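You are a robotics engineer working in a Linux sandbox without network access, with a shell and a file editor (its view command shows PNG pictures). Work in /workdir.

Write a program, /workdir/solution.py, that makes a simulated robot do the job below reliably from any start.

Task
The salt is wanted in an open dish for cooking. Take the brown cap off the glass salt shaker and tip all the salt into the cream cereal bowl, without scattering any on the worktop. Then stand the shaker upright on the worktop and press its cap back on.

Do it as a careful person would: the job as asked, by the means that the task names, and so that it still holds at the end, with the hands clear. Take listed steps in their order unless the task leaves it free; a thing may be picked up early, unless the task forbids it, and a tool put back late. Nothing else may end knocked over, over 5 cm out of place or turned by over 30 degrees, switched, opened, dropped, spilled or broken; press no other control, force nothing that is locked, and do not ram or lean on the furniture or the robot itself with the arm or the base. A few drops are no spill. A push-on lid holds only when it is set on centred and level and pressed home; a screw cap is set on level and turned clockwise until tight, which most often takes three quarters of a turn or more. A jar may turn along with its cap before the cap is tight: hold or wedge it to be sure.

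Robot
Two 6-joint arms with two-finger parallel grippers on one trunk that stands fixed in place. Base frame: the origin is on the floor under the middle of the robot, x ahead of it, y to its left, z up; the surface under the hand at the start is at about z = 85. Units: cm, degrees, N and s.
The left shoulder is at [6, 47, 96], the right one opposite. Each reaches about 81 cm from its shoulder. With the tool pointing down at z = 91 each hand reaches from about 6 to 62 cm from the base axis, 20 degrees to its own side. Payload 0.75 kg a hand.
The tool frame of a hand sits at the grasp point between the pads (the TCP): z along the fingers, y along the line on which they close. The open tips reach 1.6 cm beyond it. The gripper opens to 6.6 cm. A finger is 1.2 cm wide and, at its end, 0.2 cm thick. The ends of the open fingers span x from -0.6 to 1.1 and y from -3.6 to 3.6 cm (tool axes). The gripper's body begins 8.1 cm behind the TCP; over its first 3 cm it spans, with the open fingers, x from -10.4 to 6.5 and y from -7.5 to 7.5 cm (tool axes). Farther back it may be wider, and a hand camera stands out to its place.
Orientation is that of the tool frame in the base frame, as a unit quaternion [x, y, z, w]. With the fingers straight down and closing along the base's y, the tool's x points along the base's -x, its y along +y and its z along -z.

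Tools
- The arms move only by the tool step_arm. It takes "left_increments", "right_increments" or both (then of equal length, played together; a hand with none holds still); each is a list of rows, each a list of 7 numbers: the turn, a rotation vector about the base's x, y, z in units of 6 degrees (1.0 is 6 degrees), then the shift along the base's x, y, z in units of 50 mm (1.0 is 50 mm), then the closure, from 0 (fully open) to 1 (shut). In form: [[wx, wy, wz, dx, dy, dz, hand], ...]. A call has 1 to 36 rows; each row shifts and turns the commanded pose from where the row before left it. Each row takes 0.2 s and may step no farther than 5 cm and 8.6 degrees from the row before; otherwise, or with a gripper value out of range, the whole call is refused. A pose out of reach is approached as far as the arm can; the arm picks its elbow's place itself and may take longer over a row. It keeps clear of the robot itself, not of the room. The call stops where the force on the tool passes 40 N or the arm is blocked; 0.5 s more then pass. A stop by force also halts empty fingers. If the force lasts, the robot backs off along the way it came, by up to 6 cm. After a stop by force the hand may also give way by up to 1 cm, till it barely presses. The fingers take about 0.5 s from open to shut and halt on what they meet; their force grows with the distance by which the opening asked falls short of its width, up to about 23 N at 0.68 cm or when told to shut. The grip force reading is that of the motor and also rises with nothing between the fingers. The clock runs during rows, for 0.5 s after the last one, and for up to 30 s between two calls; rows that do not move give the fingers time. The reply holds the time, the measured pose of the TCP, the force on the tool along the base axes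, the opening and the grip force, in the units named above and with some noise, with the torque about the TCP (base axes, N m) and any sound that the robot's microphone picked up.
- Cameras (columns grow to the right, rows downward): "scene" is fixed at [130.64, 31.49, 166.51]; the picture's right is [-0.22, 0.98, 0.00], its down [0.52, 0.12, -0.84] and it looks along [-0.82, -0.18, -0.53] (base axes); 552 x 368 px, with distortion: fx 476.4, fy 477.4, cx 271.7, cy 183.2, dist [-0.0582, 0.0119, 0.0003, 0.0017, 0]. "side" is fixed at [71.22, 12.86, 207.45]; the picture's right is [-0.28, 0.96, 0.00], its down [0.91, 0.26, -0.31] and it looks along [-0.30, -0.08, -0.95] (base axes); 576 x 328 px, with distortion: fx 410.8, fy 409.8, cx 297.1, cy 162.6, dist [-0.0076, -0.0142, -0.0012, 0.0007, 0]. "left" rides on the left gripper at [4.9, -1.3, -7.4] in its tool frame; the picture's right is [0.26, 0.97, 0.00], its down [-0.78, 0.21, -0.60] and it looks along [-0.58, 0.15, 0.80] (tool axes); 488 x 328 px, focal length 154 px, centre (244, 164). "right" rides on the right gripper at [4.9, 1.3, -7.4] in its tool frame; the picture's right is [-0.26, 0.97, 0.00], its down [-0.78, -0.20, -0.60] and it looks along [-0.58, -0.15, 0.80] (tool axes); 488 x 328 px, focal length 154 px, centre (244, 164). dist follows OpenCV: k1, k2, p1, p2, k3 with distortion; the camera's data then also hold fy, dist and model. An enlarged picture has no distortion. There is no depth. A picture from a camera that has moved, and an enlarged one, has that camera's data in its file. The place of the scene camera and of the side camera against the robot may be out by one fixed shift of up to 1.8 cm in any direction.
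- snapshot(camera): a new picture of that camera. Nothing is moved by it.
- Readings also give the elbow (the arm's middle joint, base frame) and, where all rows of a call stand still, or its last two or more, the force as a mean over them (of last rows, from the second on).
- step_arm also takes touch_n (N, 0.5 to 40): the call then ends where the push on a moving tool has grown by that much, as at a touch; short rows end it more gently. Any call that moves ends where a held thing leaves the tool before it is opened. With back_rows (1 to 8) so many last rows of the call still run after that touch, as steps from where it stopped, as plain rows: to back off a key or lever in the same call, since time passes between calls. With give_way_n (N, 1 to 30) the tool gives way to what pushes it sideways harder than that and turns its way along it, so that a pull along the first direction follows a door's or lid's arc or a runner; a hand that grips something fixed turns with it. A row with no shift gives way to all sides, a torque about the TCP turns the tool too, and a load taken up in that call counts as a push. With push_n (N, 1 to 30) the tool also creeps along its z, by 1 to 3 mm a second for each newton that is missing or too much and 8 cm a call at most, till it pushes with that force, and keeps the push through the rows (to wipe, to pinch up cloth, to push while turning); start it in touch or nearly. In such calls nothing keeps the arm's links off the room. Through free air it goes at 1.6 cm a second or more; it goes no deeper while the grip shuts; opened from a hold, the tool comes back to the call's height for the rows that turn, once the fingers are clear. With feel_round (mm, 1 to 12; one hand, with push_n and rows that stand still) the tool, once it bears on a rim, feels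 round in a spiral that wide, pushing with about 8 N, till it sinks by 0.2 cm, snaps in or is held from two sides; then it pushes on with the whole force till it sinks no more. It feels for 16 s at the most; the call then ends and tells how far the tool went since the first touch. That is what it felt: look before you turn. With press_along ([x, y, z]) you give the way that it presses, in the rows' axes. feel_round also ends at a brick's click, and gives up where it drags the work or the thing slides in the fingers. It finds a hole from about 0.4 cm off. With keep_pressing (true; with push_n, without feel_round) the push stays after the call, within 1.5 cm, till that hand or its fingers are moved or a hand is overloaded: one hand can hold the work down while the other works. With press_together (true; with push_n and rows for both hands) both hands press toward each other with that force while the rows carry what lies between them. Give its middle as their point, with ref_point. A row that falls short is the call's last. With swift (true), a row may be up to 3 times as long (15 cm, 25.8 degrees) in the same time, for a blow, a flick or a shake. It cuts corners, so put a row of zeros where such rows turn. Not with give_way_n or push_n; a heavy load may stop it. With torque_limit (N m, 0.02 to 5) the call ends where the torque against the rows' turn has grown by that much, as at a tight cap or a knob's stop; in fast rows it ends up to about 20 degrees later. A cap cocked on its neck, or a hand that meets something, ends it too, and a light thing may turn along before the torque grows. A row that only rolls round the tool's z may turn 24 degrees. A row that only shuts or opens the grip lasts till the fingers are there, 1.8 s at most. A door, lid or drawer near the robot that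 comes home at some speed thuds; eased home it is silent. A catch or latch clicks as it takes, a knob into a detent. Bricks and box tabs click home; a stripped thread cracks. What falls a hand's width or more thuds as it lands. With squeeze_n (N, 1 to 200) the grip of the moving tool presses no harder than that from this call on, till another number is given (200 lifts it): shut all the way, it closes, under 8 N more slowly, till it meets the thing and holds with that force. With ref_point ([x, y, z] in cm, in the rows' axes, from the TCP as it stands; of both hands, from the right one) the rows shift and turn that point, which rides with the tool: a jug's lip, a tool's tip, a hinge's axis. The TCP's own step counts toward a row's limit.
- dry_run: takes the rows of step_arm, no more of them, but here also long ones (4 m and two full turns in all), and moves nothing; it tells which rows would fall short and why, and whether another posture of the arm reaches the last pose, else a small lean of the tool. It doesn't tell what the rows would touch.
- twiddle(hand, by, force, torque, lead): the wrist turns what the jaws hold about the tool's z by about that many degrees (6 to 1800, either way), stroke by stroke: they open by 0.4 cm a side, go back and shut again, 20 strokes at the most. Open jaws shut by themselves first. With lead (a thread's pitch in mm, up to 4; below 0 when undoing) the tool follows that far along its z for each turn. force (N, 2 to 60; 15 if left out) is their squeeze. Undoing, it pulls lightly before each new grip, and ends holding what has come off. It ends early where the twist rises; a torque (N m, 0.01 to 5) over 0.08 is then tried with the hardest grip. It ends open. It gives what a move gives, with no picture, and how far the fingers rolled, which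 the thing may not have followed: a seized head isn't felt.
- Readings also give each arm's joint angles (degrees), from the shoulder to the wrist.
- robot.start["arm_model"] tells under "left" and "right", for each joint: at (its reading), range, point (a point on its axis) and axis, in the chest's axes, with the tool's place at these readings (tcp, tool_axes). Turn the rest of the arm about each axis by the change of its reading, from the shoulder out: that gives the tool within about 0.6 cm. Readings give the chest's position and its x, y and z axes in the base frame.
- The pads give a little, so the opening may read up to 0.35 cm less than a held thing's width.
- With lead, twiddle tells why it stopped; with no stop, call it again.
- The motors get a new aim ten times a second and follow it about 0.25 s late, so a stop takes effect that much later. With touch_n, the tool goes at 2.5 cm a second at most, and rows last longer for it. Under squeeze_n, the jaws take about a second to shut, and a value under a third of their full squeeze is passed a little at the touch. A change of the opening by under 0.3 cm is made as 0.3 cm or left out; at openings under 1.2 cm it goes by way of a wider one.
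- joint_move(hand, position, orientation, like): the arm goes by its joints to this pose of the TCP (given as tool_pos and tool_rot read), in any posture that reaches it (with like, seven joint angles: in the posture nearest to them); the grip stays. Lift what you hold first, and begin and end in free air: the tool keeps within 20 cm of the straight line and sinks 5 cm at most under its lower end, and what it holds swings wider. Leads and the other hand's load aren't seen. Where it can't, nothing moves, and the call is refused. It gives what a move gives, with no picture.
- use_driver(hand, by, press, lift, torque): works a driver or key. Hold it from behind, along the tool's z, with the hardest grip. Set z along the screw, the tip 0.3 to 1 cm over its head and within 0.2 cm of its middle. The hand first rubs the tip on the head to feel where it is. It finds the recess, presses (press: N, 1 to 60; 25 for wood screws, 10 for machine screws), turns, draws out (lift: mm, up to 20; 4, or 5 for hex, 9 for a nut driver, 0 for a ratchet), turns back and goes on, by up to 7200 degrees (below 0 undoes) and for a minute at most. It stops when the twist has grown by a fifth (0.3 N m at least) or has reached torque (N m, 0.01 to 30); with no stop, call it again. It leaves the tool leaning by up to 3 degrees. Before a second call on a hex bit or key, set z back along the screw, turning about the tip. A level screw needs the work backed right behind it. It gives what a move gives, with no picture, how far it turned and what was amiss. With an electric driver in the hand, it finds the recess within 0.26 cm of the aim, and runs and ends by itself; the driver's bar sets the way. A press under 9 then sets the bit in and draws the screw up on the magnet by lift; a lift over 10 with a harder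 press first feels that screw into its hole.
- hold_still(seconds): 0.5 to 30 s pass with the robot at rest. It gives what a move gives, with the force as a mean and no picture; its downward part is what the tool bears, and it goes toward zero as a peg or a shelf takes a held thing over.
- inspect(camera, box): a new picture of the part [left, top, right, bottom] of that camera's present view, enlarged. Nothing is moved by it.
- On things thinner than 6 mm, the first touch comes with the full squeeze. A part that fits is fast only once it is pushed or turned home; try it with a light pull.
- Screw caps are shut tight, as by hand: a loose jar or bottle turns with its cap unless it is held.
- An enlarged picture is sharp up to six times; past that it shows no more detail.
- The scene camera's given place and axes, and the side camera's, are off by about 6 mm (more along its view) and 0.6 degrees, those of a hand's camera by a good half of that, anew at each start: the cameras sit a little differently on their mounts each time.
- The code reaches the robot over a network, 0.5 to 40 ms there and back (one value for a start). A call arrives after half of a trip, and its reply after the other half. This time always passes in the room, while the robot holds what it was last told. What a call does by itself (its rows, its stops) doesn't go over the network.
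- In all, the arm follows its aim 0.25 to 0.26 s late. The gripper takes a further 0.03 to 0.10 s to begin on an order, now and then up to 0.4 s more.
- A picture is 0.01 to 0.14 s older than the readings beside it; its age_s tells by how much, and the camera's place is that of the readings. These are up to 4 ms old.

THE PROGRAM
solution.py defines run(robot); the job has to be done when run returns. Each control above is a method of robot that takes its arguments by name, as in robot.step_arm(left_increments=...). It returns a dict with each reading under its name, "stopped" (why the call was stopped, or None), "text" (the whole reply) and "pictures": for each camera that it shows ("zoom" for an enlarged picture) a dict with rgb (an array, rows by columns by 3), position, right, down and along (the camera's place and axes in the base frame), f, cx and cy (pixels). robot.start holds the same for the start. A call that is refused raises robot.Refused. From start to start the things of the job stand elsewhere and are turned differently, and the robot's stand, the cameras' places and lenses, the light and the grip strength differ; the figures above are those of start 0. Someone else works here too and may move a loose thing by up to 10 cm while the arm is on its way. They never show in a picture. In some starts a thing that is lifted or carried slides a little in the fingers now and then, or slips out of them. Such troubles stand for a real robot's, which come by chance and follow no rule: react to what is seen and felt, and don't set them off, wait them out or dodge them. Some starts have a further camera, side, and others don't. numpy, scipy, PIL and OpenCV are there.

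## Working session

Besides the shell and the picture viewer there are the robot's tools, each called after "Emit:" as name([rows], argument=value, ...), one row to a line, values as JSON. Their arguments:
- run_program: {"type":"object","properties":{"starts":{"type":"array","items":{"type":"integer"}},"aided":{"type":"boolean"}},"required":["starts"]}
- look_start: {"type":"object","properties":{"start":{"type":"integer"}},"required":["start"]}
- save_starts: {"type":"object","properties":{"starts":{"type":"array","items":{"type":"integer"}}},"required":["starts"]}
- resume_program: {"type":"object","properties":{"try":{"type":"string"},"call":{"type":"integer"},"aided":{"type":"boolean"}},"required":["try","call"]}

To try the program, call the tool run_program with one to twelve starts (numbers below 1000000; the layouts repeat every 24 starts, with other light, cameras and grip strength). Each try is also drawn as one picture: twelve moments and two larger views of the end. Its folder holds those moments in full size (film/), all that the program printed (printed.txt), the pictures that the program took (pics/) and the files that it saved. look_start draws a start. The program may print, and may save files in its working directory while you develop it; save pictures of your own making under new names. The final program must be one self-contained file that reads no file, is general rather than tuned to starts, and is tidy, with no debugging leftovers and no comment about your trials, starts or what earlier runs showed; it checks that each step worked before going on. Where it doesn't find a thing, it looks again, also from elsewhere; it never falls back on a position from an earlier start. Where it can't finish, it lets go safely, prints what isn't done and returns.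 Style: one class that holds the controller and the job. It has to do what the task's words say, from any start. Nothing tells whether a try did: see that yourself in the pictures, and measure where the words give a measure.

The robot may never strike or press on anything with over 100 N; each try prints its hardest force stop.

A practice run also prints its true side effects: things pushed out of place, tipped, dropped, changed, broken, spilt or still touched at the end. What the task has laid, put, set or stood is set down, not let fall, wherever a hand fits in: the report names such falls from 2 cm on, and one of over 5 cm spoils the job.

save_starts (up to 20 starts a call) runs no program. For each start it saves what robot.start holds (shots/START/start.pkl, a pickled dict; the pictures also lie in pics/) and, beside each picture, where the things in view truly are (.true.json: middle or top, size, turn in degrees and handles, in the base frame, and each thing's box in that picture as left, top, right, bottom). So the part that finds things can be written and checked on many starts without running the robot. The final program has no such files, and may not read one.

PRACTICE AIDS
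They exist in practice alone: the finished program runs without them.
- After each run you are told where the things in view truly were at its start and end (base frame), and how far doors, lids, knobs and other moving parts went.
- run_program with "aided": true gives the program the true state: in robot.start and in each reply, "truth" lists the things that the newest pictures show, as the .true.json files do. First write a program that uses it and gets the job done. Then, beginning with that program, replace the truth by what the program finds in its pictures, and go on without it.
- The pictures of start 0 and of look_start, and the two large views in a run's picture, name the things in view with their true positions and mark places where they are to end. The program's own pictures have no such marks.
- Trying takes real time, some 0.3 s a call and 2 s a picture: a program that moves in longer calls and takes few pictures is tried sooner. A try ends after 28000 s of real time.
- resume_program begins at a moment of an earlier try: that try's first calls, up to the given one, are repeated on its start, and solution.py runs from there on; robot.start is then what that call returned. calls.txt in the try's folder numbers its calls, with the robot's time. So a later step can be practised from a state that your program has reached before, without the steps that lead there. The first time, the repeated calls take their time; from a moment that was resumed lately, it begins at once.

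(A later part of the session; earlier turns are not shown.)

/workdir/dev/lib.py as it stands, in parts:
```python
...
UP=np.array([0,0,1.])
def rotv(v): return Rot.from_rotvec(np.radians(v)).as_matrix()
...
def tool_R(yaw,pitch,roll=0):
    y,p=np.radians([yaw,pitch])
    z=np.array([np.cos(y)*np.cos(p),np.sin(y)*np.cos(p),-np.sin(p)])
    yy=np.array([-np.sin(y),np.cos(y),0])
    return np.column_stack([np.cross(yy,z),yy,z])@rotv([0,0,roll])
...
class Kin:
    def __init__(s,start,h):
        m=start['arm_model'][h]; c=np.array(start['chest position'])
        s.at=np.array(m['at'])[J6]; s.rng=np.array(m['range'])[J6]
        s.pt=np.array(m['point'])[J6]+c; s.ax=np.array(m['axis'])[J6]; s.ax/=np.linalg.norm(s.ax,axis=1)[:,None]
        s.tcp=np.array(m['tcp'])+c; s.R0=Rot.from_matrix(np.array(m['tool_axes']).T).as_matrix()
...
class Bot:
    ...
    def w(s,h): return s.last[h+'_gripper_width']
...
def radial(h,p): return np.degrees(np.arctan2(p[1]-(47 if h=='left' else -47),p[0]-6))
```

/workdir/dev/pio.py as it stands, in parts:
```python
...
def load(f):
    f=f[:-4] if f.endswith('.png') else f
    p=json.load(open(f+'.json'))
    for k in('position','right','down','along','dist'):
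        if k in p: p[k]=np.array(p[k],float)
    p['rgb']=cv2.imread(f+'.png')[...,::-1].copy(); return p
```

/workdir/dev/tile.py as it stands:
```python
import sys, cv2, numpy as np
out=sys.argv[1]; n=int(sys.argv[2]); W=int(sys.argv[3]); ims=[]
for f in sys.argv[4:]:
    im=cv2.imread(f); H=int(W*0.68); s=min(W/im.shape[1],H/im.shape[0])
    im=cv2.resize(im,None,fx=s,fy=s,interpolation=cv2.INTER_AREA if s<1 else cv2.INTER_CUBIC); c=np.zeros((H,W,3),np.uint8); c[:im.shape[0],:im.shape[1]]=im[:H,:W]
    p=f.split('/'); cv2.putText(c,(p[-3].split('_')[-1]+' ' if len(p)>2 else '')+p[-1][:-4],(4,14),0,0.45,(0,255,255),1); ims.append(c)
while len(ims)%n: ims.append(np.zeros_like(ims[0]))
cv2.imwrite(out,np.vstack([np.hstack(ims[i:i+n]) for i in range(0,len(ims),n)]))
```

Emit:
run_program(starts=[3,4,10,15,17,11], aided=true)

```text
start 3: the program ran to its end; ended at 21 s after 28 calls; force stops 0; side effects: none; picture: runs/005_start3/film.png
truly, at the start (base frame, cm): salt shaker middle [46.9, 12.8, 90.2], turned 76.0 degrees; cereal bowl middle [39.0, -9.1, 88.4], turned 107.0 degrees; middle worktop top [60.0, -1.0, 85.0], turned -90.0 degrees; lid middle [46.9, 12.8, 96.0], turned 76.0 degrees
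truly, at the end (base frame, cm): salt shaker middle [46.9, 12.8, 90.2], turned 76.0 degrees; cereal bowl middle [39.0, -9.1, 88.4], turned 107.0 degrees; middle worktop top [60.0, -1.0, 85.0], turned -90.0 degrees; lid middle [46.9, 12.8, 96.0], turned 76.0 degrees; right plus key middle [39.0, 45.6, 85.7], slid to -0.0 (shut 0.0, open 0.2); right minus key middle [39.0, 49.8, 85.7], slid to -0.0 (shut 0.0, open 0.2); right ring button middle [39.0, 54.0, 85.7], slid to -0.0 (shut 0.0, open 0.2)
truly, parts that move: right plus key slides from 0 (shut) to 2 (open) mm: -0 at the start, -0 to -0 on the way, -0 at the end; right minus key slides from 0 (shut) to 2 (open) mm: -0 at the start, -0 to -0 on the way, -0 at the end; right ring button slides from 0 (shut) to 2 (open) mm: -0 at the start, -0 to -0 on the way, -0 at the end; grill control flap turns from 0 (shut) to 42 (open) degrees: -0 at the start, -0 to -0 on the way, -0 at the end; cutlery drawer slides from 0 (shut) to 400 (open) mm: 0 at the start, 0 to 0 on the way, 0 at the end
[ 39.86 -22.33 133.87   0.42   8.5   -0.48] 0.009446557781730699
   4.4  left [ 36.3   21.89 104.98] q [ 39.7 -22.2 134.   -1.5   8.1   1.3] F [ 8.2 -4.8 -3.4] w 6.6 gf 0.1 err [ 0.14  0.11 -0.02] [ 0.09 -0.25  0.32]
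   6.5  left [ 39.97  18.53 100.11] q [ 39.8  -7.6 131.   -4.9  -3.6   4.7] F [-8.8  8.5  0.1] w 6.6 gf 0.0 err [-0.03 -0.04 -0.09] [-0.3  -0.23 -0.21]
   8.4  left [43.2  15.99 97.74] q [ 39.9   2.2 124.5   1.8  -6.6  -1.7] F [-6.   6.3 -0.7] w 6.6 gf 0.0 err [ 0.14 -0.02  0.04] [0.03 0.04 0.35]
[ 55.65  12.88 104.38   0.09 -12.21  -0.12] 0.0007938710082225129
  15.0  right [ 39.08   1.18 105.05] q [ 55.6  12.8 104.5   0.5 -12.4  -0.6] F [ 8.  11.  -4.2] w 6.6 gf 0.1 err [ 0.08 -0.06  0.05] [ 0.1  -0.17 -0.04]
  17.0  right [41.83  5.42 97.15] q [ 55.8  28.7  96.5   0.9 -20.7  -0.8] F [-10.6 -13.4   1.4] w 6.6 gf 0.0 err [0.01 0.05 0.15] [ 0.52 -0.33 -0.28]
  18.8  right [44.23  8.72 96.88] q [ 55.6  35.4  84.3   0.6 -14.4  -0.8] F [-10.  -15.4   1.9] w 6.6 gf 0.2 err [ 0.15  0.05 -0.12] [-0.29 -0.01 -0.25]

start 4: the program ran to its end; ended at 20 s after 28 calls; force stops 0; side effects: none; picture: runs/005_start4/film.png
truly, at the start (base frame, cm): salt shaker middle [57.2, 10.0, 90.2], turned 100.0 degrees; cereal bowl middle [39.9, -13.9, 88.4], turned -75.0 degrees; middle worktop top [60.0, -1.0, 85.0], turned -90.0 degrees; lid middle [57.2, 10.0, 96.0], turned 100.0 degrees
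truly, at the end (base frame, cm): salt shaker middle [57.2, 10.0, 90.2], turned 100.0 degrees; cereal bowl middle [39.9, -13.9, 88.4], turned -75.0 degrees; middle worktop top [60.0, -1.0, 85.0], turned -90.0 degrees; lid middle [57.2, 10.0, 96.0], turned 100.0 degrees; right plus key middle [39.0, 45.6, 85.7], slid to -0.0 (shut 0.0, open 0.2); right minus key middle [39.0, 49.8, 85.7], slid to -0.0 (shut 0.0, open 0.2); right ring button middle [39.0, 54.0, 85.7], slid to -0.0 (shut 0.0, open 0.2); chopping board middle [75.7, -35.3, 105.7], turned 0.0 degrees
truly, parts that move: right plus key slides from 0 (shut) to 2 (open) mm: -0 at the start, -0 to -0 on the way, -0 at the end; right minus key slides from 0 (shut) to 2 (open) mm: -0 at the start, -0 to -0 on the way, -0 at the end; right ring button slides from 0 (shut) to 2 (open) mm: -0 at the start, -0 to -0 on the way, -0 at the end; grill control flap turns from 0 (shut) to 42 (open) degrees: -0 at the start, -0 to -0 on the way, -0 at the end; cutlery drawer slides from 0 (shut) to 400 (open) mm: 0 at the start, 0 to 0 on the way, 0 at the end
[ 35.81  -3.53 115.73   0.42   7.84  -0.48] 0.01465997957227969
   4.3  left [ 45.89  18.4  105.01] q [ 35.8  -3.7 115.9  -3.8   7.9   3.6] F [10.5 -7.4 -2.3] w 6.61 gf 0.0 err [0.04 0.2  0.01] [ 0.24 -0.21  0.38]
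   6.2  left [ 49.83  15.13 100.11] q [ 36.1   9.2 109.9  -6.9   0.9   7. ] F [-11.6  10.1   0.5] w 6.61 gf 0.1 err [-0.08 -0.14 -0.09] [-0.09  0.   -0.1 ]
   7.9  left [53.32 12.82 97.7 ] q [ 35.8  18.3 101.7  -7.1  -0.1   7. ] F [-13.3  11.4   0.8] w 6.61 gf 0.1 err [ 0.17 -0.11  0.  ] [-0.1  -0.16  0.04]
[48.06 19.97 93.62 -0.16 -8.54  0.11] 0.005758528634818579
  14.3  right [ 47.85  -0.39 104.59] q [48.  20.2 93.7 -1.4 -8.4  1.7] F [0.1 3.2 3.5] w 6.61 gf 0.1 err [ 0.01  0.03 -0.41] [-0.15  0.59  0.04]
  16.4  right [51.4   3.19 97.04] q [ 47.9  35.5  84.1   0.3 -15.   -0.5] F [-11.2 -12.3   3.4] w 6.61 gf 0.1 err [ 0.21 -0.11  0.04] [ 0.15 -0.35 -0.18]
  18.1  right [53.88  6.36 96.98] q [48.2 43.  70.   0.9 -8.2 -0.9] F [-14.1 -15.8   1.9] w 6.61 gf 0.1 err [ 0.02  0.08 -0.02] [ 0.07 -0.12 -0.01]

start 10: the program ran to its end; ended at 19 s after 28 calls; force stops 0; side effects: none; picture: runs/005_start10/film.png
truly, at the start (base frame, cm): salt shaker middle [37.3, 18.8, 90.2], turned -134.0 degrees; cereal bowl middle [43.4, -11.1, 88.4], turned 126.0 degrees; middle worktop top [60.0, -1.0, 85.0], turned -90.0 degrees; lid middle [37.3, 18.8, 96.0], turned -134.0 degrees; dish rack middle [61.8, -49.9, 97.4], turned -90.0 degrees; right plus key middle [39.0, 45.6, 85.7], slid to -0.0 (shut 0.0, open 0.2); drip tray middle [61.1, -53.5, 88.4], turned -90.0 degrees; right minus key middle [39.0, 49.8, 85.7], slid to -0.0 (shut 0.0, open 0.2)
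truly, at the end (base frame, cm): salt shaker middle [37.3, 18.8, 90.2], turned -134.0 degrees; cereal bowl middle [43.4, -11.1, 88.4], turned 126.0 degrees; middle worktop top [60.0, -1.0, 85.0], turned -90.0 degrees; lid middle [37.3, 18.8, 96.0], turned -134.0 degrees; right plus key middle [39.0, 45.6, 85.7], slid to -0.0 (shut 0.0, open 0.2); right minus key middle [39.0, 49.8, 85.7], slid to -0.0 (shut 0.0, open 0.2); right ring button middle [39.0, 54.0, 85.7], slid to -0.0 (shut 0.0, open 0.2)
truly, parts that move: right plus key slides from 0 (shut) to 2 (open) mm: -0 at the start, -0 to -0 on the way, -0 at the end; right minus key slides from 0 (shut) to 2 (open) mm: -0 at the start, -0 to -0 on the way, -0 at the end; right ring button slides from 0 (shut) to 2 (open) mm: -0 at the start, -0 to -0 on the way, -0 at the end; grill control flap turns from 0 (shut) to 42 (open) degrees: -0 at the start, -0 to -0 on the way, -0 at the end; cutlery drawer slides from 0 (shut) to 400 (open) mm: 0 at the start, 0 to 0 on the way, 0 at the end
[ 42.04 -48.95 148.94  -0.08  20.06   0.04] 0.0003999618825343166
   3.9  left [ 26.82  28.22 105.  ] q [ 41.8 -49.3 149.2   1.   19.7  -1.3] F [ 0.9 -0.7 -2.5] w 6.6 gf 0.0 err [-0.08  0.05  0.  ] [-0.19 -0.25 -0.24]
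   5.8  left [ 30.54  24.78 100.  ] q [ 42.1 -30.9 150.2   2.8   1.1  -2.8] F [-4.1  2.6  4.4] w 6.6 gf 0.0 err [-0.07 -0.04 -0.2 ] [ 0.18  0.43 -0.2 ]
   7.4  left [33.7  22.12 97.66] q [ 42.3 -17.8 146.5   4.1  -8.9  -4. ] F [-6.8  7.5 -0.1] w 6.6 gf 0.0 err [ 0.11 -0.03 -0.04] [ 0.15 -0.26  0.38]
[ 64.57  13.57 103.34   0.11 -11.85  -0.15] 0.004252069808003318
  13.7  right [ 31.11   6.26 104.77] q [ 64.7  13.8 103.5  -1.4 -12.2   1.2] F [1.5 4.6 3.8] w 6.6 gf 0.1 err [-0.18  0.1  -0.23] [-0.14 -0.05  0.45]
  15.7  right [33.64 10.7  97.16] q [ 64.5  29.5  95.1   0.9 -20.   -0.7] F [ -6.5 -15.6   1.5] w 6.6 gf 0.1 err [0.21 0.03 0.16] [ 0.48 -0.12 -0.32]
  17.4  right [35.21 14.36 96.82] q [ 64.6  36.1  82.9   0.5 -13.5  -0.6] F [ -7.4 -17.1   0.3] w 6.6 gf 0.0 err [ 0.06  0.08 -0.18] [-0.45  0.19 -0.03]

start 15: the program ran to its end; ended at 20 s after 28 calls; force stops 0; side effects: none; picture: runs/005_start15/film.png
truly, at the start (base frame, cm): salt shaker middle [44.0, -1.3, 90.2], turned 150.0 degrees; cereal bowl middle [64.1, -26.4, 88.4], turned -48.0 degrees; middle worktop top [60.0, -11.0, 85.0], turned -90.0 degrees; lid middle [44.0, -1.3, 96.0], turned 150.0 degrees; right ring button middle [39.0, 44.0, 85.7], slid to -0.0 (shut 0.0, open 0.2); right minus key middle [39.0, 39.8, 85.7], slid to -0.0 (shut 0.0, open 0.2); right plus key middle [39.0, 35.6, 85.7], slid to -0.0 (shut 0.0, open 0.2); left plus key middle [39.0, 67.6, 85.7], slid to -0.0 (shut 0.0, open 0.2); left minus key middle [39.0, 71.8, 85.7], slid to -0.0 (shut 0.0, open 0.2); left ring button middle [39.0, 76.0, 85.7], slid to -0.0 (shut 0.0, open 0.2)
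truly, at the end (base frame, cm): salt shaker middle [44.0, -1.3, 90.2], turned 150.0 degrees; cereal bowl middle [64.1, -26.4, 88.4], turned -48.0 degrees; middle worktop top [60.0, -11.0, 85.0], turned -90.0 degrees; lid middle [44.0, -1.3, 96.0], turned 150.0 degrees; right plus key middle [39.0, 35.6, 85.7], slid to -0.0 (shut 0.0, open 0.2); right minus key middle [39.0, 39.8, 85.7], slid to -0.0 (shut 0.0, open 0.2); right ring button middle [39.0, 44.0, 85.7], slid to -0.0 (shut 0.0, open 0.2); cutlery drawer middle [51.5, -22.0, 68.8], slid to 0.0 (shut 0.0, open 40.0)
truly, parts that move: right ring button slides from 0 (shut) to 2 (open) mm: -0 at the start, -0 to -0 on the way, -0 at the end; right minus key slides from 0 (shut) to 2 (open) mm: -0 at the start, -0 to -0 on the way, -0 at the end; right plus key slides from 0 (shut) to 2 (open) mm: -0 at the start, -0 to -0 on the way, -0 at the end; left plus key slides from 0 (shut) to 2 (open) mm: -0 at the start, -0 to -0 on the way, -0 at the end; left minus key slides from 0 (shut) to 2 (open) mm: -0 at the start, -0 to -0 on the way, -0 at the end; left ring button slides from 0 (shut) to 2 (open) mm: -0 at the start, -0 to -0 on the way, -0 at the end; grill control flap turns from 0 (shut) to 42 (open) degrees: -0 at the start, -0 to -0 on the way, -0 at the end; cutlery drawer slides from 0 (shut) to 400 (open) mm: 0 at the start, 0 to 0 on the way, 0 at the end
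[ 51.82  -6.62 119.14  -0.29   7.52   0.26] 0.019187718857866274
   4.2  left [ 35.3    9.7  104.78] q [ 51.8  -6.5 119.5   1.7   6.9  -1.9] F [ 0.8 -1.2  3.7] w 6.59 gf 0.0 err [-0.04 -0.   -0.22] [-0.   -0.09 -0.22]
   6.1  left [ 38.57   5.64 100.39] q [ 51.8   6.3 113.3   0.    0.3  -0.3] F [-9.4 11.4 -2.1] w 6.59 gf 0.1 err [ 0.13 -0.13  0.19] [ 0.08 -0.24 -0.  ]
   7.8  left [41.    2.55 97.64] q [ 51.8  15.4 106.3   3.3  -2.   -3.3] F [-9.4 11.1  2.1] w 6.59 gf 0.2 err [ 0.09 -0.08 -0.06] [-0.24 -0.19  0.1 ]
[ 50.23  -9.31 132.38  -0.06 -18.02   0.01] 0.00015855455134550838
  14.2  right [ 34.96 -12.01 105.01] q [ 50.4  -9.3 132.5   0.2 -18.1   0.1] F [ 6.5  9.7 -2.2] w 6.59 gf 0.1 err [-0.09  0.05  0.01] [0.2  0.26 0.09]
  16.3  right [38.24 -8.25 97.13] q [ 50.3   9.9 128.1   0.4 -33.2  -0.4] F [ -8.7 -10.6   1.5] w 6.59 gf 0.1 err [-0.01 -0.03  0.13] [ 0.06 -0.26 -0.03]
  17.9  right [40.9  -5.13 96.98] q [ 50.3  15.8 118.9   0.5 -29.7  -0.5] F [ -9.8 -10.9   0.7] w 6.59 gf 0.0 err [ 0.1   0.01 -0.02] [-0.06 -0.06 -0.22]

start 17: the program ran to its end; ended at 20 s after 28 calls; force stops 0; side effects: none; picture: runs/005_start17/film.png
truly, at the start (base frame, cm): salt shaker middle [47.0, 10.3, 90.2], turned 4.0 degrees; cereal bowl middle [51.1, -15.8, 88.4], turned -35.0 degrees; middle worktop top [60.0, -1.0, 85.0], turned -90.0 degrees; lid middle [47.0, 10.3, 96.0], turned 4.0 degrees
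truly, at the end (base frame, cm): salt shaker middle [47.0, 10.3, 90.2], turned 4.0 degrees; cereal bowl middle [51.1, -15.8, 88.4], turned -35.0 degrees; middle worktop top [60.0, -1.0, 85.0], turned -90.0 degrees; lid middle [47.0, 10.3, 96.0], turned 4.0 degrees; right plus key middle [39.0, 45.6, 85.7], slid to -0.0 (shut 0.0, open 0.2); right minus key middle [39.0, 49.8, 85.7], slid to -0.0 (shut 0.0, open 0.2); right ring button middle [39.0, 54.0, 85.7], slid to -0.0 (shut 0.0, open 0.2); cutlery drawer middle [51.5, -12.0, 68.8], slid to 0.0 (shut 0.0, open 40.0)
truly, parts that move: grill control flap turns from 0 (shut) to 42 (open) degrees: -0 at the start, -0 to -0 on the way, -0 at the end; cutlery drawer slides from 0 (shut) to 400 (open) mm: 0 at the start, 0 to 0 on the way, 0 at the end; right plus key slides from 0 (shut) to 2 (open) mm: -0 at the start, -0 to -0 on the way, -0 at the end; right minus key slides from 0 (shut) to 2 (open) mm: -0 at the start, -0 to -0 on the way, -0 at the end; right ring button slides from 0 (shut) to 2 (open) mm: -0 at the start, -0 to -0 on the way, -0 at the end
[ 41.84 -18.83 131.03   0.1    7.84  -0.14] 0.0070742701630581006
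   4.3  left [ 36.53  19.66 105.08] q [ 41.9 -19.  131.1  -0.4   7.6   0.4] F [ 6.1 -5.9 -2.8] w 6.59 gf 0.1 err [-0.04  0.02  0.08] [-0.14 -0.21 -0.  ]
   6.3  left [ 40.4   16.29 100.19] q [ 41.7  -4.5 127.3  -1.5  -3.1   1.3] F [-8.9  8.1 -0.8] w 6.59 gf 0.1 err [ 0.11 -0.01 -0.01] [-0.14 -0.21 -0.  ]
   8.0  left [43.42 13.55 97.76] q [ 41.8   5.1 120.9  -1.   -6.1   0.7] F [-9.7  8.1  0.8] w 6.59 gf 0.0 err [ 0.15 -0.08  0.06] [ 0.04 -0.17 -0.06]
[ 54.4    9.55 109.2   -0.11 -13.71   0.04] 0.0010880298181716289
  14.4  right [ 38.91  -1.13 105.02] q [ 54.5   9.6 109.2   1.4 -13.8  -1.2] F [ 8.1 10.8 -3.5] w 6.59 gf 0.1 err [ 0.06 -0.04  0.02] [ 0.11 -0.07 -0.37]
  16.6  right [41.75  3.01 97.1 ] q [ 54.4  25.7 101.9  -0.5 -23.    0.7] F [ -9.  -11.2   2.4] w 6.59 gf 0.0 err [-0.01  0.03  0.1 ] [0.48 0.06 0.13]
  18.3  right [44.15  6.39 96.96] q [ 54.3  32.1  90.3  -1.  -17.3   1.1] F [ -9.9 -13.7   1.5] w 6.59 gf 0.1 err [ 0.06  0.16 -0.04] [0.05 0.2  0.15]

start 11: the program ran to its end; ended at 20 s after 28 calls; force stops 0; side effects: none; picture: runs/005_start11/film.png
truly, at the start (base frame, cm): salt shaker middle [47.0, -3.9, 90.2], turned 89.0 degrees; cereal bowl middle [42.1, -27.2, 88.4], turned -69.0 degrees; middle worktop top [65.0, -16.0, 85.0], turned -90.0 degrees; lid middle [47.0, -3.9, 96.0], turned 89.0 degrees; right ring button middle [44.0, 39.0, 85.7], slid to -0.0 (shut 0.0, open 0.2); right minus key middle [44.0, 34.8, 85.7], slid to -0.0 (shut 0.0, open 0.2); left plus key middle [44.0, 62.6, 85.7], slid to -0.0 (shut 0.0, open 0.2); right plus key middle [44.0, 30.6, 85.7], slid to -0.0 (shut 0.0, open 0.2); lid middle [40.7, 83.4, 106.8], turned -18.0 degrees; left minus key middle [44.0, 66.8, 85.7], slid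 to -0.0 (shut 0.0, open 0.2); left ring button middle [44.0, 71.0, 85.7], slid to -0.0 (shut 0.0, open 0.2); soy sauce bottle middle [40.7, 83.4, 96.2], turned -18.0 degrees
truly, at the end (base frame, cm): salt shaker middle [47.0, -3.9, 90.2], turned 89.0 degrees; cereal bowl middle [42.1, -27.2, 88.4], turned -69.0 degrees; middle worktop top [65.0, -16.0, 85.0], turned -90.0 degrees; lid middle [47.0, -3.9, 96.0], turned 89.0 degrees; right plus key middle [44.0, 30.6, 85.7], slid to -0.0 (shut 0.0, open 0.2); right minus key middle [44.0, 34.8, 85.7], slid to -0.0 (shut 0.0, open 0.2); right ring button middle [44.0, 39.0, 85.7], slid to -0.0 (shut 0.0, open 0.2); cutlery drawer middle [56.5, -27.0, 68.8], slid to 0.0 (shut 0.0, open 40.0)
truly, parts that move: right ring button slides from 0 (shut) to 2 (open) mm: -0 at the start, -0 to -0 on the way, -0 at the end; right minus key slides from 0 (shut) to 2 (open) mm: -0 at the start, -0 to -0 on the way, -0 at the end; left plus key slides from 0 (shut) to 2 (open) mm: -0 at the start, -0 to -0 on the way, -0 at the end; right plus key slides from 0 (shut) to 2 (open) mm: -0 at the start, -0 to -0 on the way, -0 at the end; left minus key slides from 0 (shut) to 2 (open) mm: -0 at the start, -0 to -0 on the way, -0 at the end; left ring button slides from 0 (shut) to 2 (open) mm: -0 at the start, -0 to -0 on the way, -0 at the end; grill control flap turns from 0 (shut) to 42 (open) degrees: -0 at the start, -0 to -0 on the way, -0 at the end; cutlery drawer slides from 0 (shut) to 400 (open) mm: 0 at the start, 0 to 0 on the way, 0 at the end
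[ 51.17   0.38 111.04  -0.18   8.62   0.15] 0.006163048405651005
   4.2  left [ 38.03   6.89 104.75] q [ 51.2   0.5 111.2   2.9   8.6  -3. ] F [-2.2  4.   2.1] w 6.61 gf 0.0 err [-0.19 -0.11 -0.25] [ 0.09  0.28 -0.48]
   6.3  left [ 41.37   3.01 100.14] q [ 51.2  12.9 104.6  -2.8   2.3   2.9] F [-8.6 11.3  1.4] w 6.61 gf 0.0 err [ 0.02 -0.1  -0.06] [-0.19 -0.03  0.03]
   8.1  left [43.98 -0.02 97.62] q [51.1 21.7 96.2 -1.8  2.   1.9] F [-9.7 13.4 -0.5] w 6.61 gf 0.0 err [ 0.12 -0.01 -0.08] [-0.13  0.01  0.22]
[ 46.42  -9.24 132.32  -0.02 -18.03  -0.03] 0.00017573368056321922
  14.6  right [ 37.31 -14.04 105.03] q [ 46.4  -9.3 132.4  -0.2 -18.1   0.2] F [ 4.6  6.1 -4.8] w 6.61 gf 0.1 err [-0.04  0.    0.03] [0.06 0.06 0.11]
  16.7  right [ 40.89 -10.46  97.23] q [ 46.5  10.  127.9   0.6 -33.5  -0.3] F [ -7.6 -10.5   2.2] w 6.61 gf 0.0 err [ 0.09 -0.04  0.23] [ 0.55 -0.37 -0.29]
  18.4  right [43.63 -7.43 97.06] q [ 46.5  15.8 118.6   0.4 -29.3  -0.2] F [ -9.2 -10.    2.4] w 6.61 gf 0.0 err [0.08 0.09 0.06] [ 0.07  0.14 -0.16]
```

```bash
cd /workdir; ls runs/005_start3/pics/*zoom.png; python3 dev/tile.py dev/t.png 4 390 $(for s in 3 4 10 15 17; do ls runs/005_start$s/pics/*zoom.png | sed -n '1p;3p;4p;6p'; done)
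```

```text
runs/005_start3/pics/005_zoom.png
runs/005_start3/pics/010_zoom.png
runs/005_start3/pics/014_zoom.png
runs/005_start3/pics/021_zoom.png
runs/005_start3/pics/025_zoom.png
runs/005_start3/pics/030_zoom.png
```

View /workdir/dev/t.png

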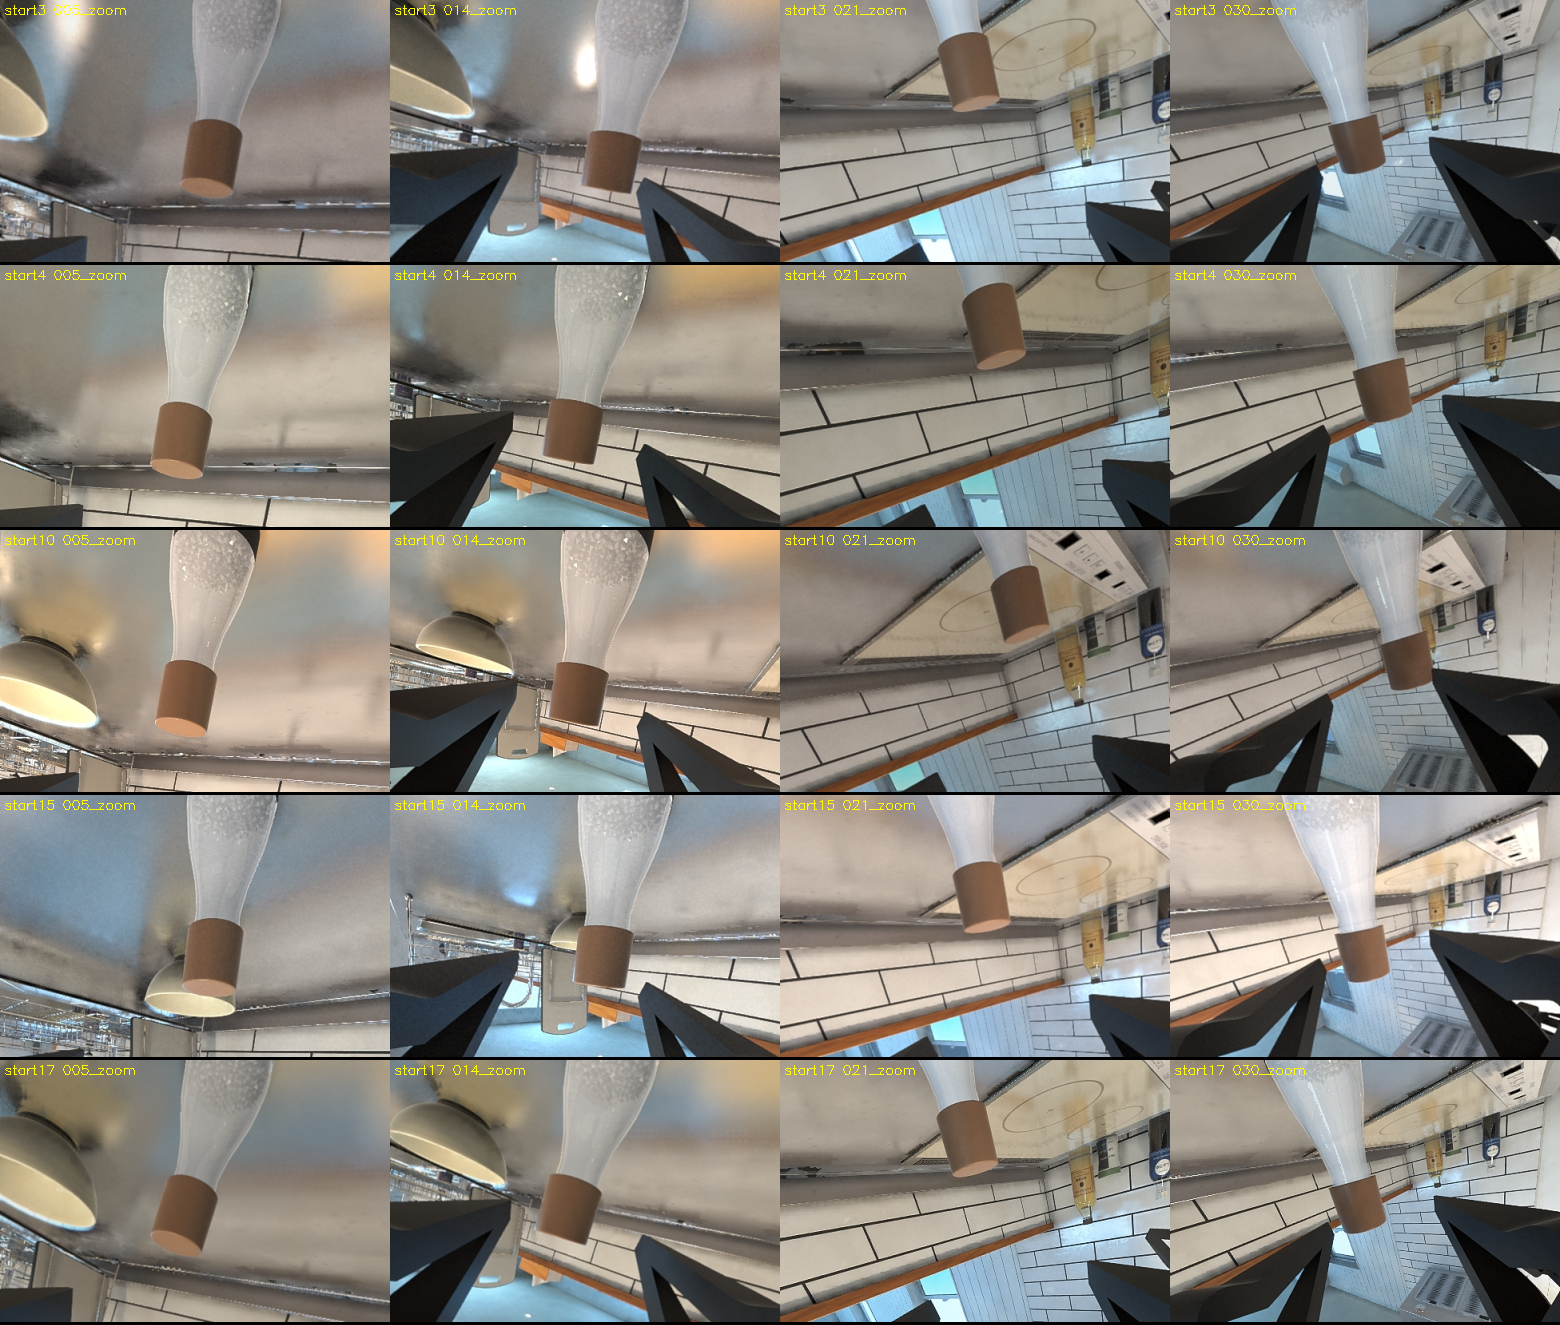

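```bash
cd /workdir; cat > dev/vis.py <<'E'
from scipy.ndimage import gaussian_filter1d
CAP_R, CAP_H, CAP_SEAT, GLASS_H = 1.85, 3.6, 9.2, 10.4
PROFILE = np.array([[0.3,2.45],[1,2.65],[2,2.79],[3,2.76],[4,2.58],[5,2.28],[6,1.94],[7,1.64],[8,1.47],[9,1.48],[10.4,1.5]])
def unit(v):
    v=np.asarray(v,float); return v/np.linalg.norm(v,axis=-1,keepdims=True)
def project(pic,X):
    d=np.asarray(X,float)-pic['position']; z=np.maximum(d@pic['along'],0.3)
    x,y=d@pic['right']/z,d@pic['down']/z
    if 'dist' in pic:
        k1,k2,p1,p2,_=pic['dist']; s=np.minimum(x*x+y*y,1.5); k=1+k1*s+k2*s*s
        x,y=x*k+2*p1*x*y+p2*(s+2*x*x),y*k+p1*(s+2*y*y)+2*p2*x*y
    return np.stack([pic['cx']+pic['f']*x,pic['cy']+pic.get('fy',pic['f'])*y],-1)
def ray(pic,u,v):
    return unit(pic['along']+(u-pic['cx'])/pic['f']*pic['right']+(v-pic['cy'])/pic.get('fy',pic['f'])*pic['down'])
def sample(img,uv):
    uv=np.asarray(uv,np.float32); m=uv.reshape(-1,uv.shape[-2],2)
    out=cv2.remap(img,m[...,0],m[...,1],cv2.INTER_LINEAR,borderMode=cv2.BORDER_REPLICATE)
    return out.reshape(uv.shape[:-1]+img.shape[2:])
def inside(pic,uv,m=2):
    H,W=pic['rgb'].shape[:2]
    return (uv[...,0]>=m)&(uv[...,0]<W-m)&(uv[...,1]>=m)&(uv[...,1]<H-m)
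def chroma(rgb):
    l=np.log(np.asarray(rgb,np.float32)+4)
    return np.stack([l[...,0]-l[...,1],l[...,1]-l[...,2],l[...,1]],-1)
def frame(axis,toward):
    e1=unit(toward-(toward@axis)*axis); return np.column_stack([e1,np.cross(axis,e1),axis])
def flank(h,r,eye):
    """outline points of a turned body: (point, tangent, inner point) in a frame whose x faces the eye"""
    s=np.gradient(r,h); c=(r+s*(eye[2]-h))/eye[0]; ok=np.abs(c)<0.95; out=[]
    for sign in(1,-1):
        X=np.c_[r*c,sign*r*np.sqrt(np.clip(1-c*c,0,1)),h]
        out.append(np.stack([X,np.gradient(X,axis=0),X*[0,0,1]],1)[ok])
    return np.vstack(out)
def arc(h,r,a0,a1,n,inner):
    a=np.linspace(a0,a1,n); X=np.c_[r*np.cos(a),r*np.sin(a),h+0*a]
    return np.stack([X,np.c_[-np.sin(a),np.cos(a),0*a],0*X+[0,0,inner]],1)
def cyl_end(h,r,mid,eye,n):
    t=np.arccos(min(r/eye[0],1)); faced=(eye[2]-h)*(h-mid)>0
    return arc(h,r,*((t+.25,2*np.pi-t-.25) if faced else (-t+.25,t-.25)),n,mid)
def cap_outline(eye,lift=0.):
    lo,hi=lift-CAP_H/2,lift+CAP_H/2; h=np.linspace(lo+.25,hi-.25,16)
    t=np.arccos(min(CAP_R/eye[0],1))-.25
    return np.vstack([flank(h,CAP_R+0*h,eye),cyl_end(hi,CAP_R,lift,eye,16),arc(lo,CAP_R,-t,t,16,lift) if lift else cyl_end(lo,CAP_R,0,eye,16)])
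def glass_outline(eye,lo,hi):
    h=np.arange(lo,hi,0.25)
    from scipy.interpolate import PchipInterpolator
    return flank(h,PchipInterpolator(*PROFILE.T)(h),eye)
def shape_capped(eye): # origin: cap centre
    o=np.array([0,0,11.]); g=glass_outline(eye+o,1,8.9); g[:,0]-=o; g[:,2]-=o
    c=cap_outline(eye,1e-6)
    return np.vstack([c,g]),np.r_[np.ones(len(c),bool),np.zeros(len(g),bool)]
def shape_cap(eye):
    c=cap_outline(eye); return c,np.ones(len(c),bool)
def brownness(pic,tone):
    c=chroma(cv2.GaussianBlur(pic['rgb'],(0,0),1.0))
    t=tone[:2]/np.linalg.norm(tone[:2]); d=c[...,:2]-tone[:2]
    return np.exp(-0.5*((d@t/0.16)**2+(d@[t[1],-t[0]]/0.08)**2+((c[...,2]-tone[2])/0.8)**2)).astype(np.float32)
def edges(pic,brown,shape,P,A,reach):
    F=frame(A,pic['position']-P); o,iscap=shape((pic['position']-P)@F)
    X=P+o[:,0]@F.T; uv=project(pic,X); T=unit(project(pic,X+0.01*o[:,1]@F.T)-uv)
    N=T[:,::-1]*[1,-1]; N*=np.sign(np.sum(N*(uv-project(pic,P+o[:,2]@F.T)),1)+1e-9)[:,None]
    ok=inside(pic,uv,3); X,uv,T,N,iscap=X[ok],uv[ok],T[ok],N[ok],iscap[ok]
    scale=pic['f']/((P-pic['position'])@pic['along']); K=int(reach*scale)+8
    pts=uv[:,None,None]+np.arange(-K,K+1)[None,None,:,None]*N[:,None,None]+np.array([-3,-1.5,0,1.5,3])[None,:,None,None]*T[:,None,None]
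    strip=np.log(sample(pic['rgb'],pts).astype(np.float32)+20)
    g=np.linalg.norm(gaussian_filter1d(strip.mean(1),1.0,axis=1,order=1),axis=2)
    along=np.linalg.norm(gaussian_filter1d(strip[:,3:].mean(1)-strip[:,:2].mean(1),1.5,axis=1),axis=2)/4.5
    g=np.maximum(g-along,0); E=g/(g+0.03)
    E*=inside(pic,pts[:,2],1)
    if brown is not None:
        b=sample(brown,pts).mean(1); k=max(2,int(0.06*scale)); cs=np.pad(b,((0,0),(4*k,4*k)),'edge'); n=b.shape[1]
        bin_=np.maximum(cs[:,3*k:3*k+n],0.8*cs[:,k:k+n]); bout=cs[:,5*k:5*k+n]
        E[iscap]=(2*g/(g+0.06)*np.sqrt(bin_)*(1-0.7*bout)+0.3*np.maximum(bin_-bout,0))[iscap]
    D=[np.broadcast_to(e,X.shape) for e in np.eye(3)]+[np.cross(e,X-P)*np.pi/180 for e in np.eye(3)]
    J=np.stack([np.sum(N*(project(pic,X+0.01*d)-uv),1)/0.01 for d in D],1)
    return E,J,K,scale,uv,N,iscap
def fit(pic,shape,P,A,spread,tilt,tone=None,dbg=None):
    """spread: 3x3 sqrt cov or scalar"""
    rng=np.random.default_rng(0); P=np.array(P,float); A=unit(A)
    brown=None if tone is None else brownness(pic,tone)
    F=frame(A,pic['position']-P)
    L=np.zeros((6,5)); L[:3,:3]=spread if np.ndim(spread) else np.eye(3)*spread; L[3:,3:]=F[:,:2]*tilt
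    P0,A0=P,A; x=np.zeros(5); C=np.eye(5)
    def pose(x):
        d=L@x; return P0+d[:3],rotv(d[3:])@A0
    for rnd in range(4):
        P,A=pose(x); S=np.linalg.cholesky(C)
        v=unit(P-pic['position']); lat=(np.eye(3)-np.outer(v,v))@(L@S)[:3]
        reach=min(3*np.linalg.norm(lat,2)+0.3*np.linalg.norm((L@S)[3:],2)+0.1,4)
        E,J,K,scale,uv,N,iscap=edges(pic,brown,shape,P,A,reach)
        if len(E)<12: return P,A,0.,0.
        G=J@L; x0=x.copy(); rows=np.arange(len(E))
        for it in range(4):
            S=np.linalg.cholesky(C); width=np.median(np.linalg.norm(G@S,axis=1))
            Es=gaussian_filter1d(E,max(0.6,width/5),axis=1); Es=Es*(E.max(1).mean()/max(Es.max(1).mean(),1e-6))
            xs=x+rng.standard_normal((1500,5))@S.T; xs[0]=x
            d=np.clip((xs-x0)@G.T+K,0,2*K-1e-3); i=d.astype(int); f=d-i
            sc=(Es[rows,i]*(1-f)+Es[rows,i+1]*f).sum(1)-0.5*(xs**2).sum(1)
            top=xs[np.argsort(-sc)[:60]]; w=np.linspace(2,0.05,60)**2; w/=w.sum()
            x=w@top; C=0.8*((top-x).T*w)@(top-x)*1.3+0.15*C+1e-7*np.eye(5)
        if rnd<2: C=C*2
    P,A=pose(x); E,J,K,scale,uv,N,iscap=edges(pic,brown,shape,P,A,0.3)
    e=E[:,K-1:K+2].max(1)
    if dbg is not None: dbg.update(uv=uv,e=e,iscap=iscap,N=N,E=E,K=K,scale=scale)
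    return P,A,(e[iscap].mean() if iscap.any() else 0.),(e[~iscap].mean() if (~iscap).any() else 0.)
def find_cap(pic,P,reach):
    """the most cap-like brown patch within reach of P: centre and tone"""
    eye=pic['position']; depth=(P-eye)@pic['along']; r=pic['f']*CAP_R/depth; k=max(1.,r/8)
    small=cv2.resize(pic['rgb'],None,fx=1/k,fy=1/k,interpolation=cv2.INTER_AREA); c=chroma(small); r/=k
    def box(a,s): s=2*int(s)+1; return cv2.blur(a,(s,s))
    m=box(c,0.6*r); var=box(c*c,0.6*r)-m*m
    sat=(c[...,0]+c[...,1]); wide=int(1.7*r)*2+1
    yy,xx=np.mgrid[:wide,:wide]-wide//2; ring=((np.hypot(xx,yy)>1.35*r)&(np.hypot(xx,yy)<1.7*r)).astype(np.float32)
    around=cv2.filter2D(sat,-1,ring/ring.sum())
    score=np.exp(-0.5*(((m[...,0]-0.40)/0.14)**2+((m[...,1]-0.36)/0.16)**2+((m[...,0]-m[...,1]-0.04)/0.1)**2+(var[...,0]+var[...,1])/0.06**2))*np.clip((m[...,0]+m[...,1]-around)/0.35,0,1)
    yy,xx=np.mgrid[:score.shape[0],:score.shape[1]]; u,v=(project(pic,P)+.5)/k-.5
    score*=np.exp(-0.5*(np.hypot(xx-u,yy-v)/(r*reach/CAP_R))**4)
    score=cv2.GaussianBlur(score,(0,0),0.3*r)
    y,x=np.unravel_index(score.argmax(),score.shape)
    return eye+ray(pic,(x+.5)*k-.5,(y+.5)*k-.5)*np.linalg.norm(P-eye),m[y,x],score[y,x]
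def along_view(pic,P,lat,deep):
    v=unit(P-pic['position']); return lat*np.eye(3)+(deep-lat)*np.outer(v,v)
def draw(pic,dbg):
    im=pic['rgb'].copy()
    for (u,v),e in zip(dbg['uv'],dbg['e']): cv2.circle(im,(int(u*16),int(v*16)),16,(0,255,0) if e>0.4 else (255,0,0),-1,cv2.LINE_AA,4)
    return im
E
cat > dev/t1.py <<'E'
import sys,glob; sys.path.insert(0,'dev')
exec(open('dev/lib.py').read()); exec(open('dev/vis.py').read())
ims=[]; R=[]
for s in [3,4,10,15,17,11]:
    for i,(h,last,truth,cam,z) in enumerate(pickle.load(open(f'runs/005_start{s}/log.pkl','rb'))):
        T=np.array([t for t in truth if t['name']=='lid' and t['size'][2]>3][0]['centre'])
        t0=time.time(); P,tone,sc=find_cap(z,T,4); d={}
        P,A,q1,q2=fit(z,shape_capped,P,UP,along_view(z,P,0.4,1.2),4,tone,d)
        F=tool_R(radial(h,T),0)
        print(s,h,'tone',tone,'%.2f'%sc,'d(fwd,left,up)',((P-T)@F)[[2,1,0]]*[1,1,-1],'tilt(fwd,left)',np.degrees(A@F)[[2,1]],'q %.2f %.2f'%(q1,q2),'%.2f'%(time.time()-t0))
        cv2.imwrite(f'dev/o_{s}_{i}.png',draw(z,d)[...,::-1])
E
python3 dev/t1.py;  python3 dev/tile.py dev/t.png 3 488 dev/o_{3,4,15}_{0,2,5}.png
```

```text
3 left tone [0.31 0.26 4.26] 0.44 d(fwd,left,up) [-0.1   1.73 -1.35] tilt(fwd,left) [2.56 3.59] q 1.29 0.75 0.20
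3 left tone [0.3  0.25 4.37] 0.35 d(fwd,left,up) [ 0.45  3.04 -1.11] tilt(fwd,left) [5.79 3.11] q 1.25 0.76 0.08
3 left tone [0.3  0.24 4.3 ] 0.34 d(fwd,left,up) [ 0.16  2.62 -0.81] tilt(fwd,left) [-1.4   2.12] q 1.30 0.60 0.08
3 right tone [0.24 0.21 4.51] 0.16 d(fwd,left,up) [ 0.09 -1.47 -0.7 ] tilt(fwd,left) [ 0.46 -1.84] q 1.33 0.71 0.06
3 right tone [0.25 0.21 4.42] 0.18 d(fwd,left,up) [ 0.52 -1.72 -0.39] tilt(fwd,left) [ 1.23 -1.71] q 1.51 0.71 0.08
3 right tone [0.25 0.2  4.32] 0.15 d(fwd,left,up) [ 0.46 -1.65 -0.22] tilt(fwd,left) [-0.14 -1.4 ] q 1.46 0.72 0.08
4 left tone [0.28 0.3  4.56] 0.44 d(fwd,left,up) [ 0.06 -0.1   0.21] tilt(fwd,left) [0.82 2.19] q 1.43 0.75 0.08
4 left tone [0.29 0.31 4.41] 0.47 d(fwd,left,up) [ 0.38  0.05 -0.01] tilt(fwd,left) [3.3  2.43] q 1.35 0.75 0.09
4 left tone [0.29 0.31 4.38] 0.47 d(fwd,left,up) [-0.13  0.03  0.17] tilt(fwd,left) [1.36 2.12] q 1.46 0.72 0.09
4 right tone [0.26 0.27 4.36] 0.23 d(fwd,left,up) [ 0.11  0.76 -1.58] tilt(fwd,left) [ 0.46 -0.11] q 1.27 0.47 0.06
4 right tone [0.26 0.25 4.42] 0.31 d(fwd,left,up) [ 0.31  0.65 -1.2 ] tilt(fwd,left) [ 0.88 -0.75] q 1.40 0.71 0.08
4 right tone [0.26 0.26 4.35] 0.34 d(fwd,left,up) [ 0.32  0.6  -1.09] tilt(fwd,left) [ 1.69 -1.1 ] q 1.51 0.66 0.07
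10 left tone [0.34 0.31 4.47] 0.67 d(fwd,left,up) [ 0.26  0.13 -0.52] tilt(fwd,left) [2.19 2.1 ] q 1.41 0.81 0.08
10 left tone [0.35 0.31 4.34] 0.68 d(fwd,left,up) [ 0.59  0.17 -0.58] tilt(fwd,left) [5.05 2.06] q 1.44 0.84 0.09
10 left tone [0.34 0.31 4.35] 0.60 d(fwd,left,up) [ 0.33  0.29 -0.31] tilt(fwd,left) [2.92 2.12] q 1.48 0.82 0.09
10 right tone [0.29 0.25 4.26] 0.26 d(fwd,left,up) [ 1.64  2.31 -0.56] tilt(fwd,left) [0.66 1.74] q 1.37 0.64 0.06
10 right tone [0.28 0.23 4.34] 0.23 d(fwd,left,up) [ 1.72  2.73 -0.36] tilt(fwd,left) [-0.22  1.38] q 1.43 0.64 0.08
10 right tone [0.28 0.23 4.24] 0.27 d(fwd,left,up) [ 1.57  2.34 -0.38] tilt(fwd,left) [1.1  1.48] q 1.37 0.66 0.07
15 left tone [0.27 0.25 4.45] 0.30 d(fwd,left,up) [-0.59  1.71 -1.42] tilt(fwd,left) [3.3  6.41] q 1.26 0.81 0.08
15 left tone [0.27 0.26 4.37] 0.35 d(fwd,left,up) [ 0.24  1.7  -1.23] tilt(fwd,left) [7.04 6.44] q 1.26 0.84 0.08
15 left tone [0.26 0.24 4.51] 0.31 d(fwd,left,up) [-0.14  1.96 -0.76] tilt(fwd,left) [-2.15  5.44] q 1.34 0.75 0.08
15 right tone [0.3  0.25 4.59] 0.35 d(fwd,left,up) [ 0.45 -1.02  0.9 ] tilt(fwd,left) [-2.44 -4.25] q 1.30 0.71 0.07
15 right tone [0.29 0.24 4.55] 0.26 d(fwd,left,up) [ 0.24 -1.7   0.8 ] tilt(fwd,left) [ 1.19 -4.12] q 1.41 0.67 0.09
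15 right tone [0.3  0.24 4.58] 0.27 d(fwd,left,up) [ 0.24 -1.52  0.87] tilt(fwd,left) [-1.93 -3.83] q 1.33 0.70 0.08
17 left tone [0.3  0.31 4.34] 0.48 d(fwd,left,up) [ 0.05 -0.14 -1.07] tilt(fwd,left) [ 2.57 -4.96] q 1.30 0.78 0.08
17 left tone [0.3  0.3  4.45] 0.48 d(fwd,left,up) [ 0.12 -0.52 -0.93] tilt(fwd,left) [ 0.38 -5.12] q 1.27 0.76 0.08
17 left tone [0.3  0.3  4.38] 0.48 d(fwd,left,up) [ 0.06 -0.54 -0.79] tilt(fwd,left) [-0.37 -4.94] q 1.36 0.75 0.08
17 right tone [0.27 0.27 4.52] 0.25 d(fwd,left,up) [ 0.56 -1.75 -0.52] tilt(fwd,left) [ 0.45 -0.41] q 1.31 0.73 0.06
17 right tone [0.26 0.24 4.47] 0.19 d(fwd,left,up) [ 0.74 -1.95 -0.23] tilt(fwd,left) [ 1.58 -0.03] q 1.48 0.73 0.09
17 right tone [0.27 0.26 4.44] 0.22 d(fwd,left,up) [ 0.73 -1.79 -0.07] tilt(fwd,left) [0.14 0.34] q 1.41 0.76 0.08
11 left tone [0.3  0.32 4.29] 0.39 d(fwd,left,up) [ 0.4  -0.39 -0.11] tilt(fwd,left) [ 2.43 -1.12] q 1.24 0.76 0.08
11 left tone [0.3  0.3  4.31] 0.37 d(fwd,left,up) [ 0.81 -0.55 -0.18] tilt(fwd,left) [ 4.71 -1.09] q 1.23 0.82 0.08
11 left tone [0.29 0.29 4.29] 0.31 d(fwd,left,up) [ 0.51 -0.61  0.05] tilt(fwd,left) [ 3.95 -1.34] q 1.19 0.76 0.08
11 right tone [0.29 0.24 4.41] 0.21 d(fwd,left,up) [ 0.46  0.65 -1.41] tilt(fwd,left) [ 0.77 -1.07] q 1.27 0.59 0.05
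11 right tone [0.29 0.22 4.3 ] 0.15 d(fwd,left,up) [ 0.67  0.47 -1.11] tilt(fwd,left) [ 1.01 -2.02] q 1.41 0.72 0.08
11 right tone [0.29 0.22 4.27] 0.20 d(fwd,left,up) [ 0.65  0.43 -1.01] tilt(fwd,left) [ 2.16 -1.93] q 1.39 0.72 0.07
```

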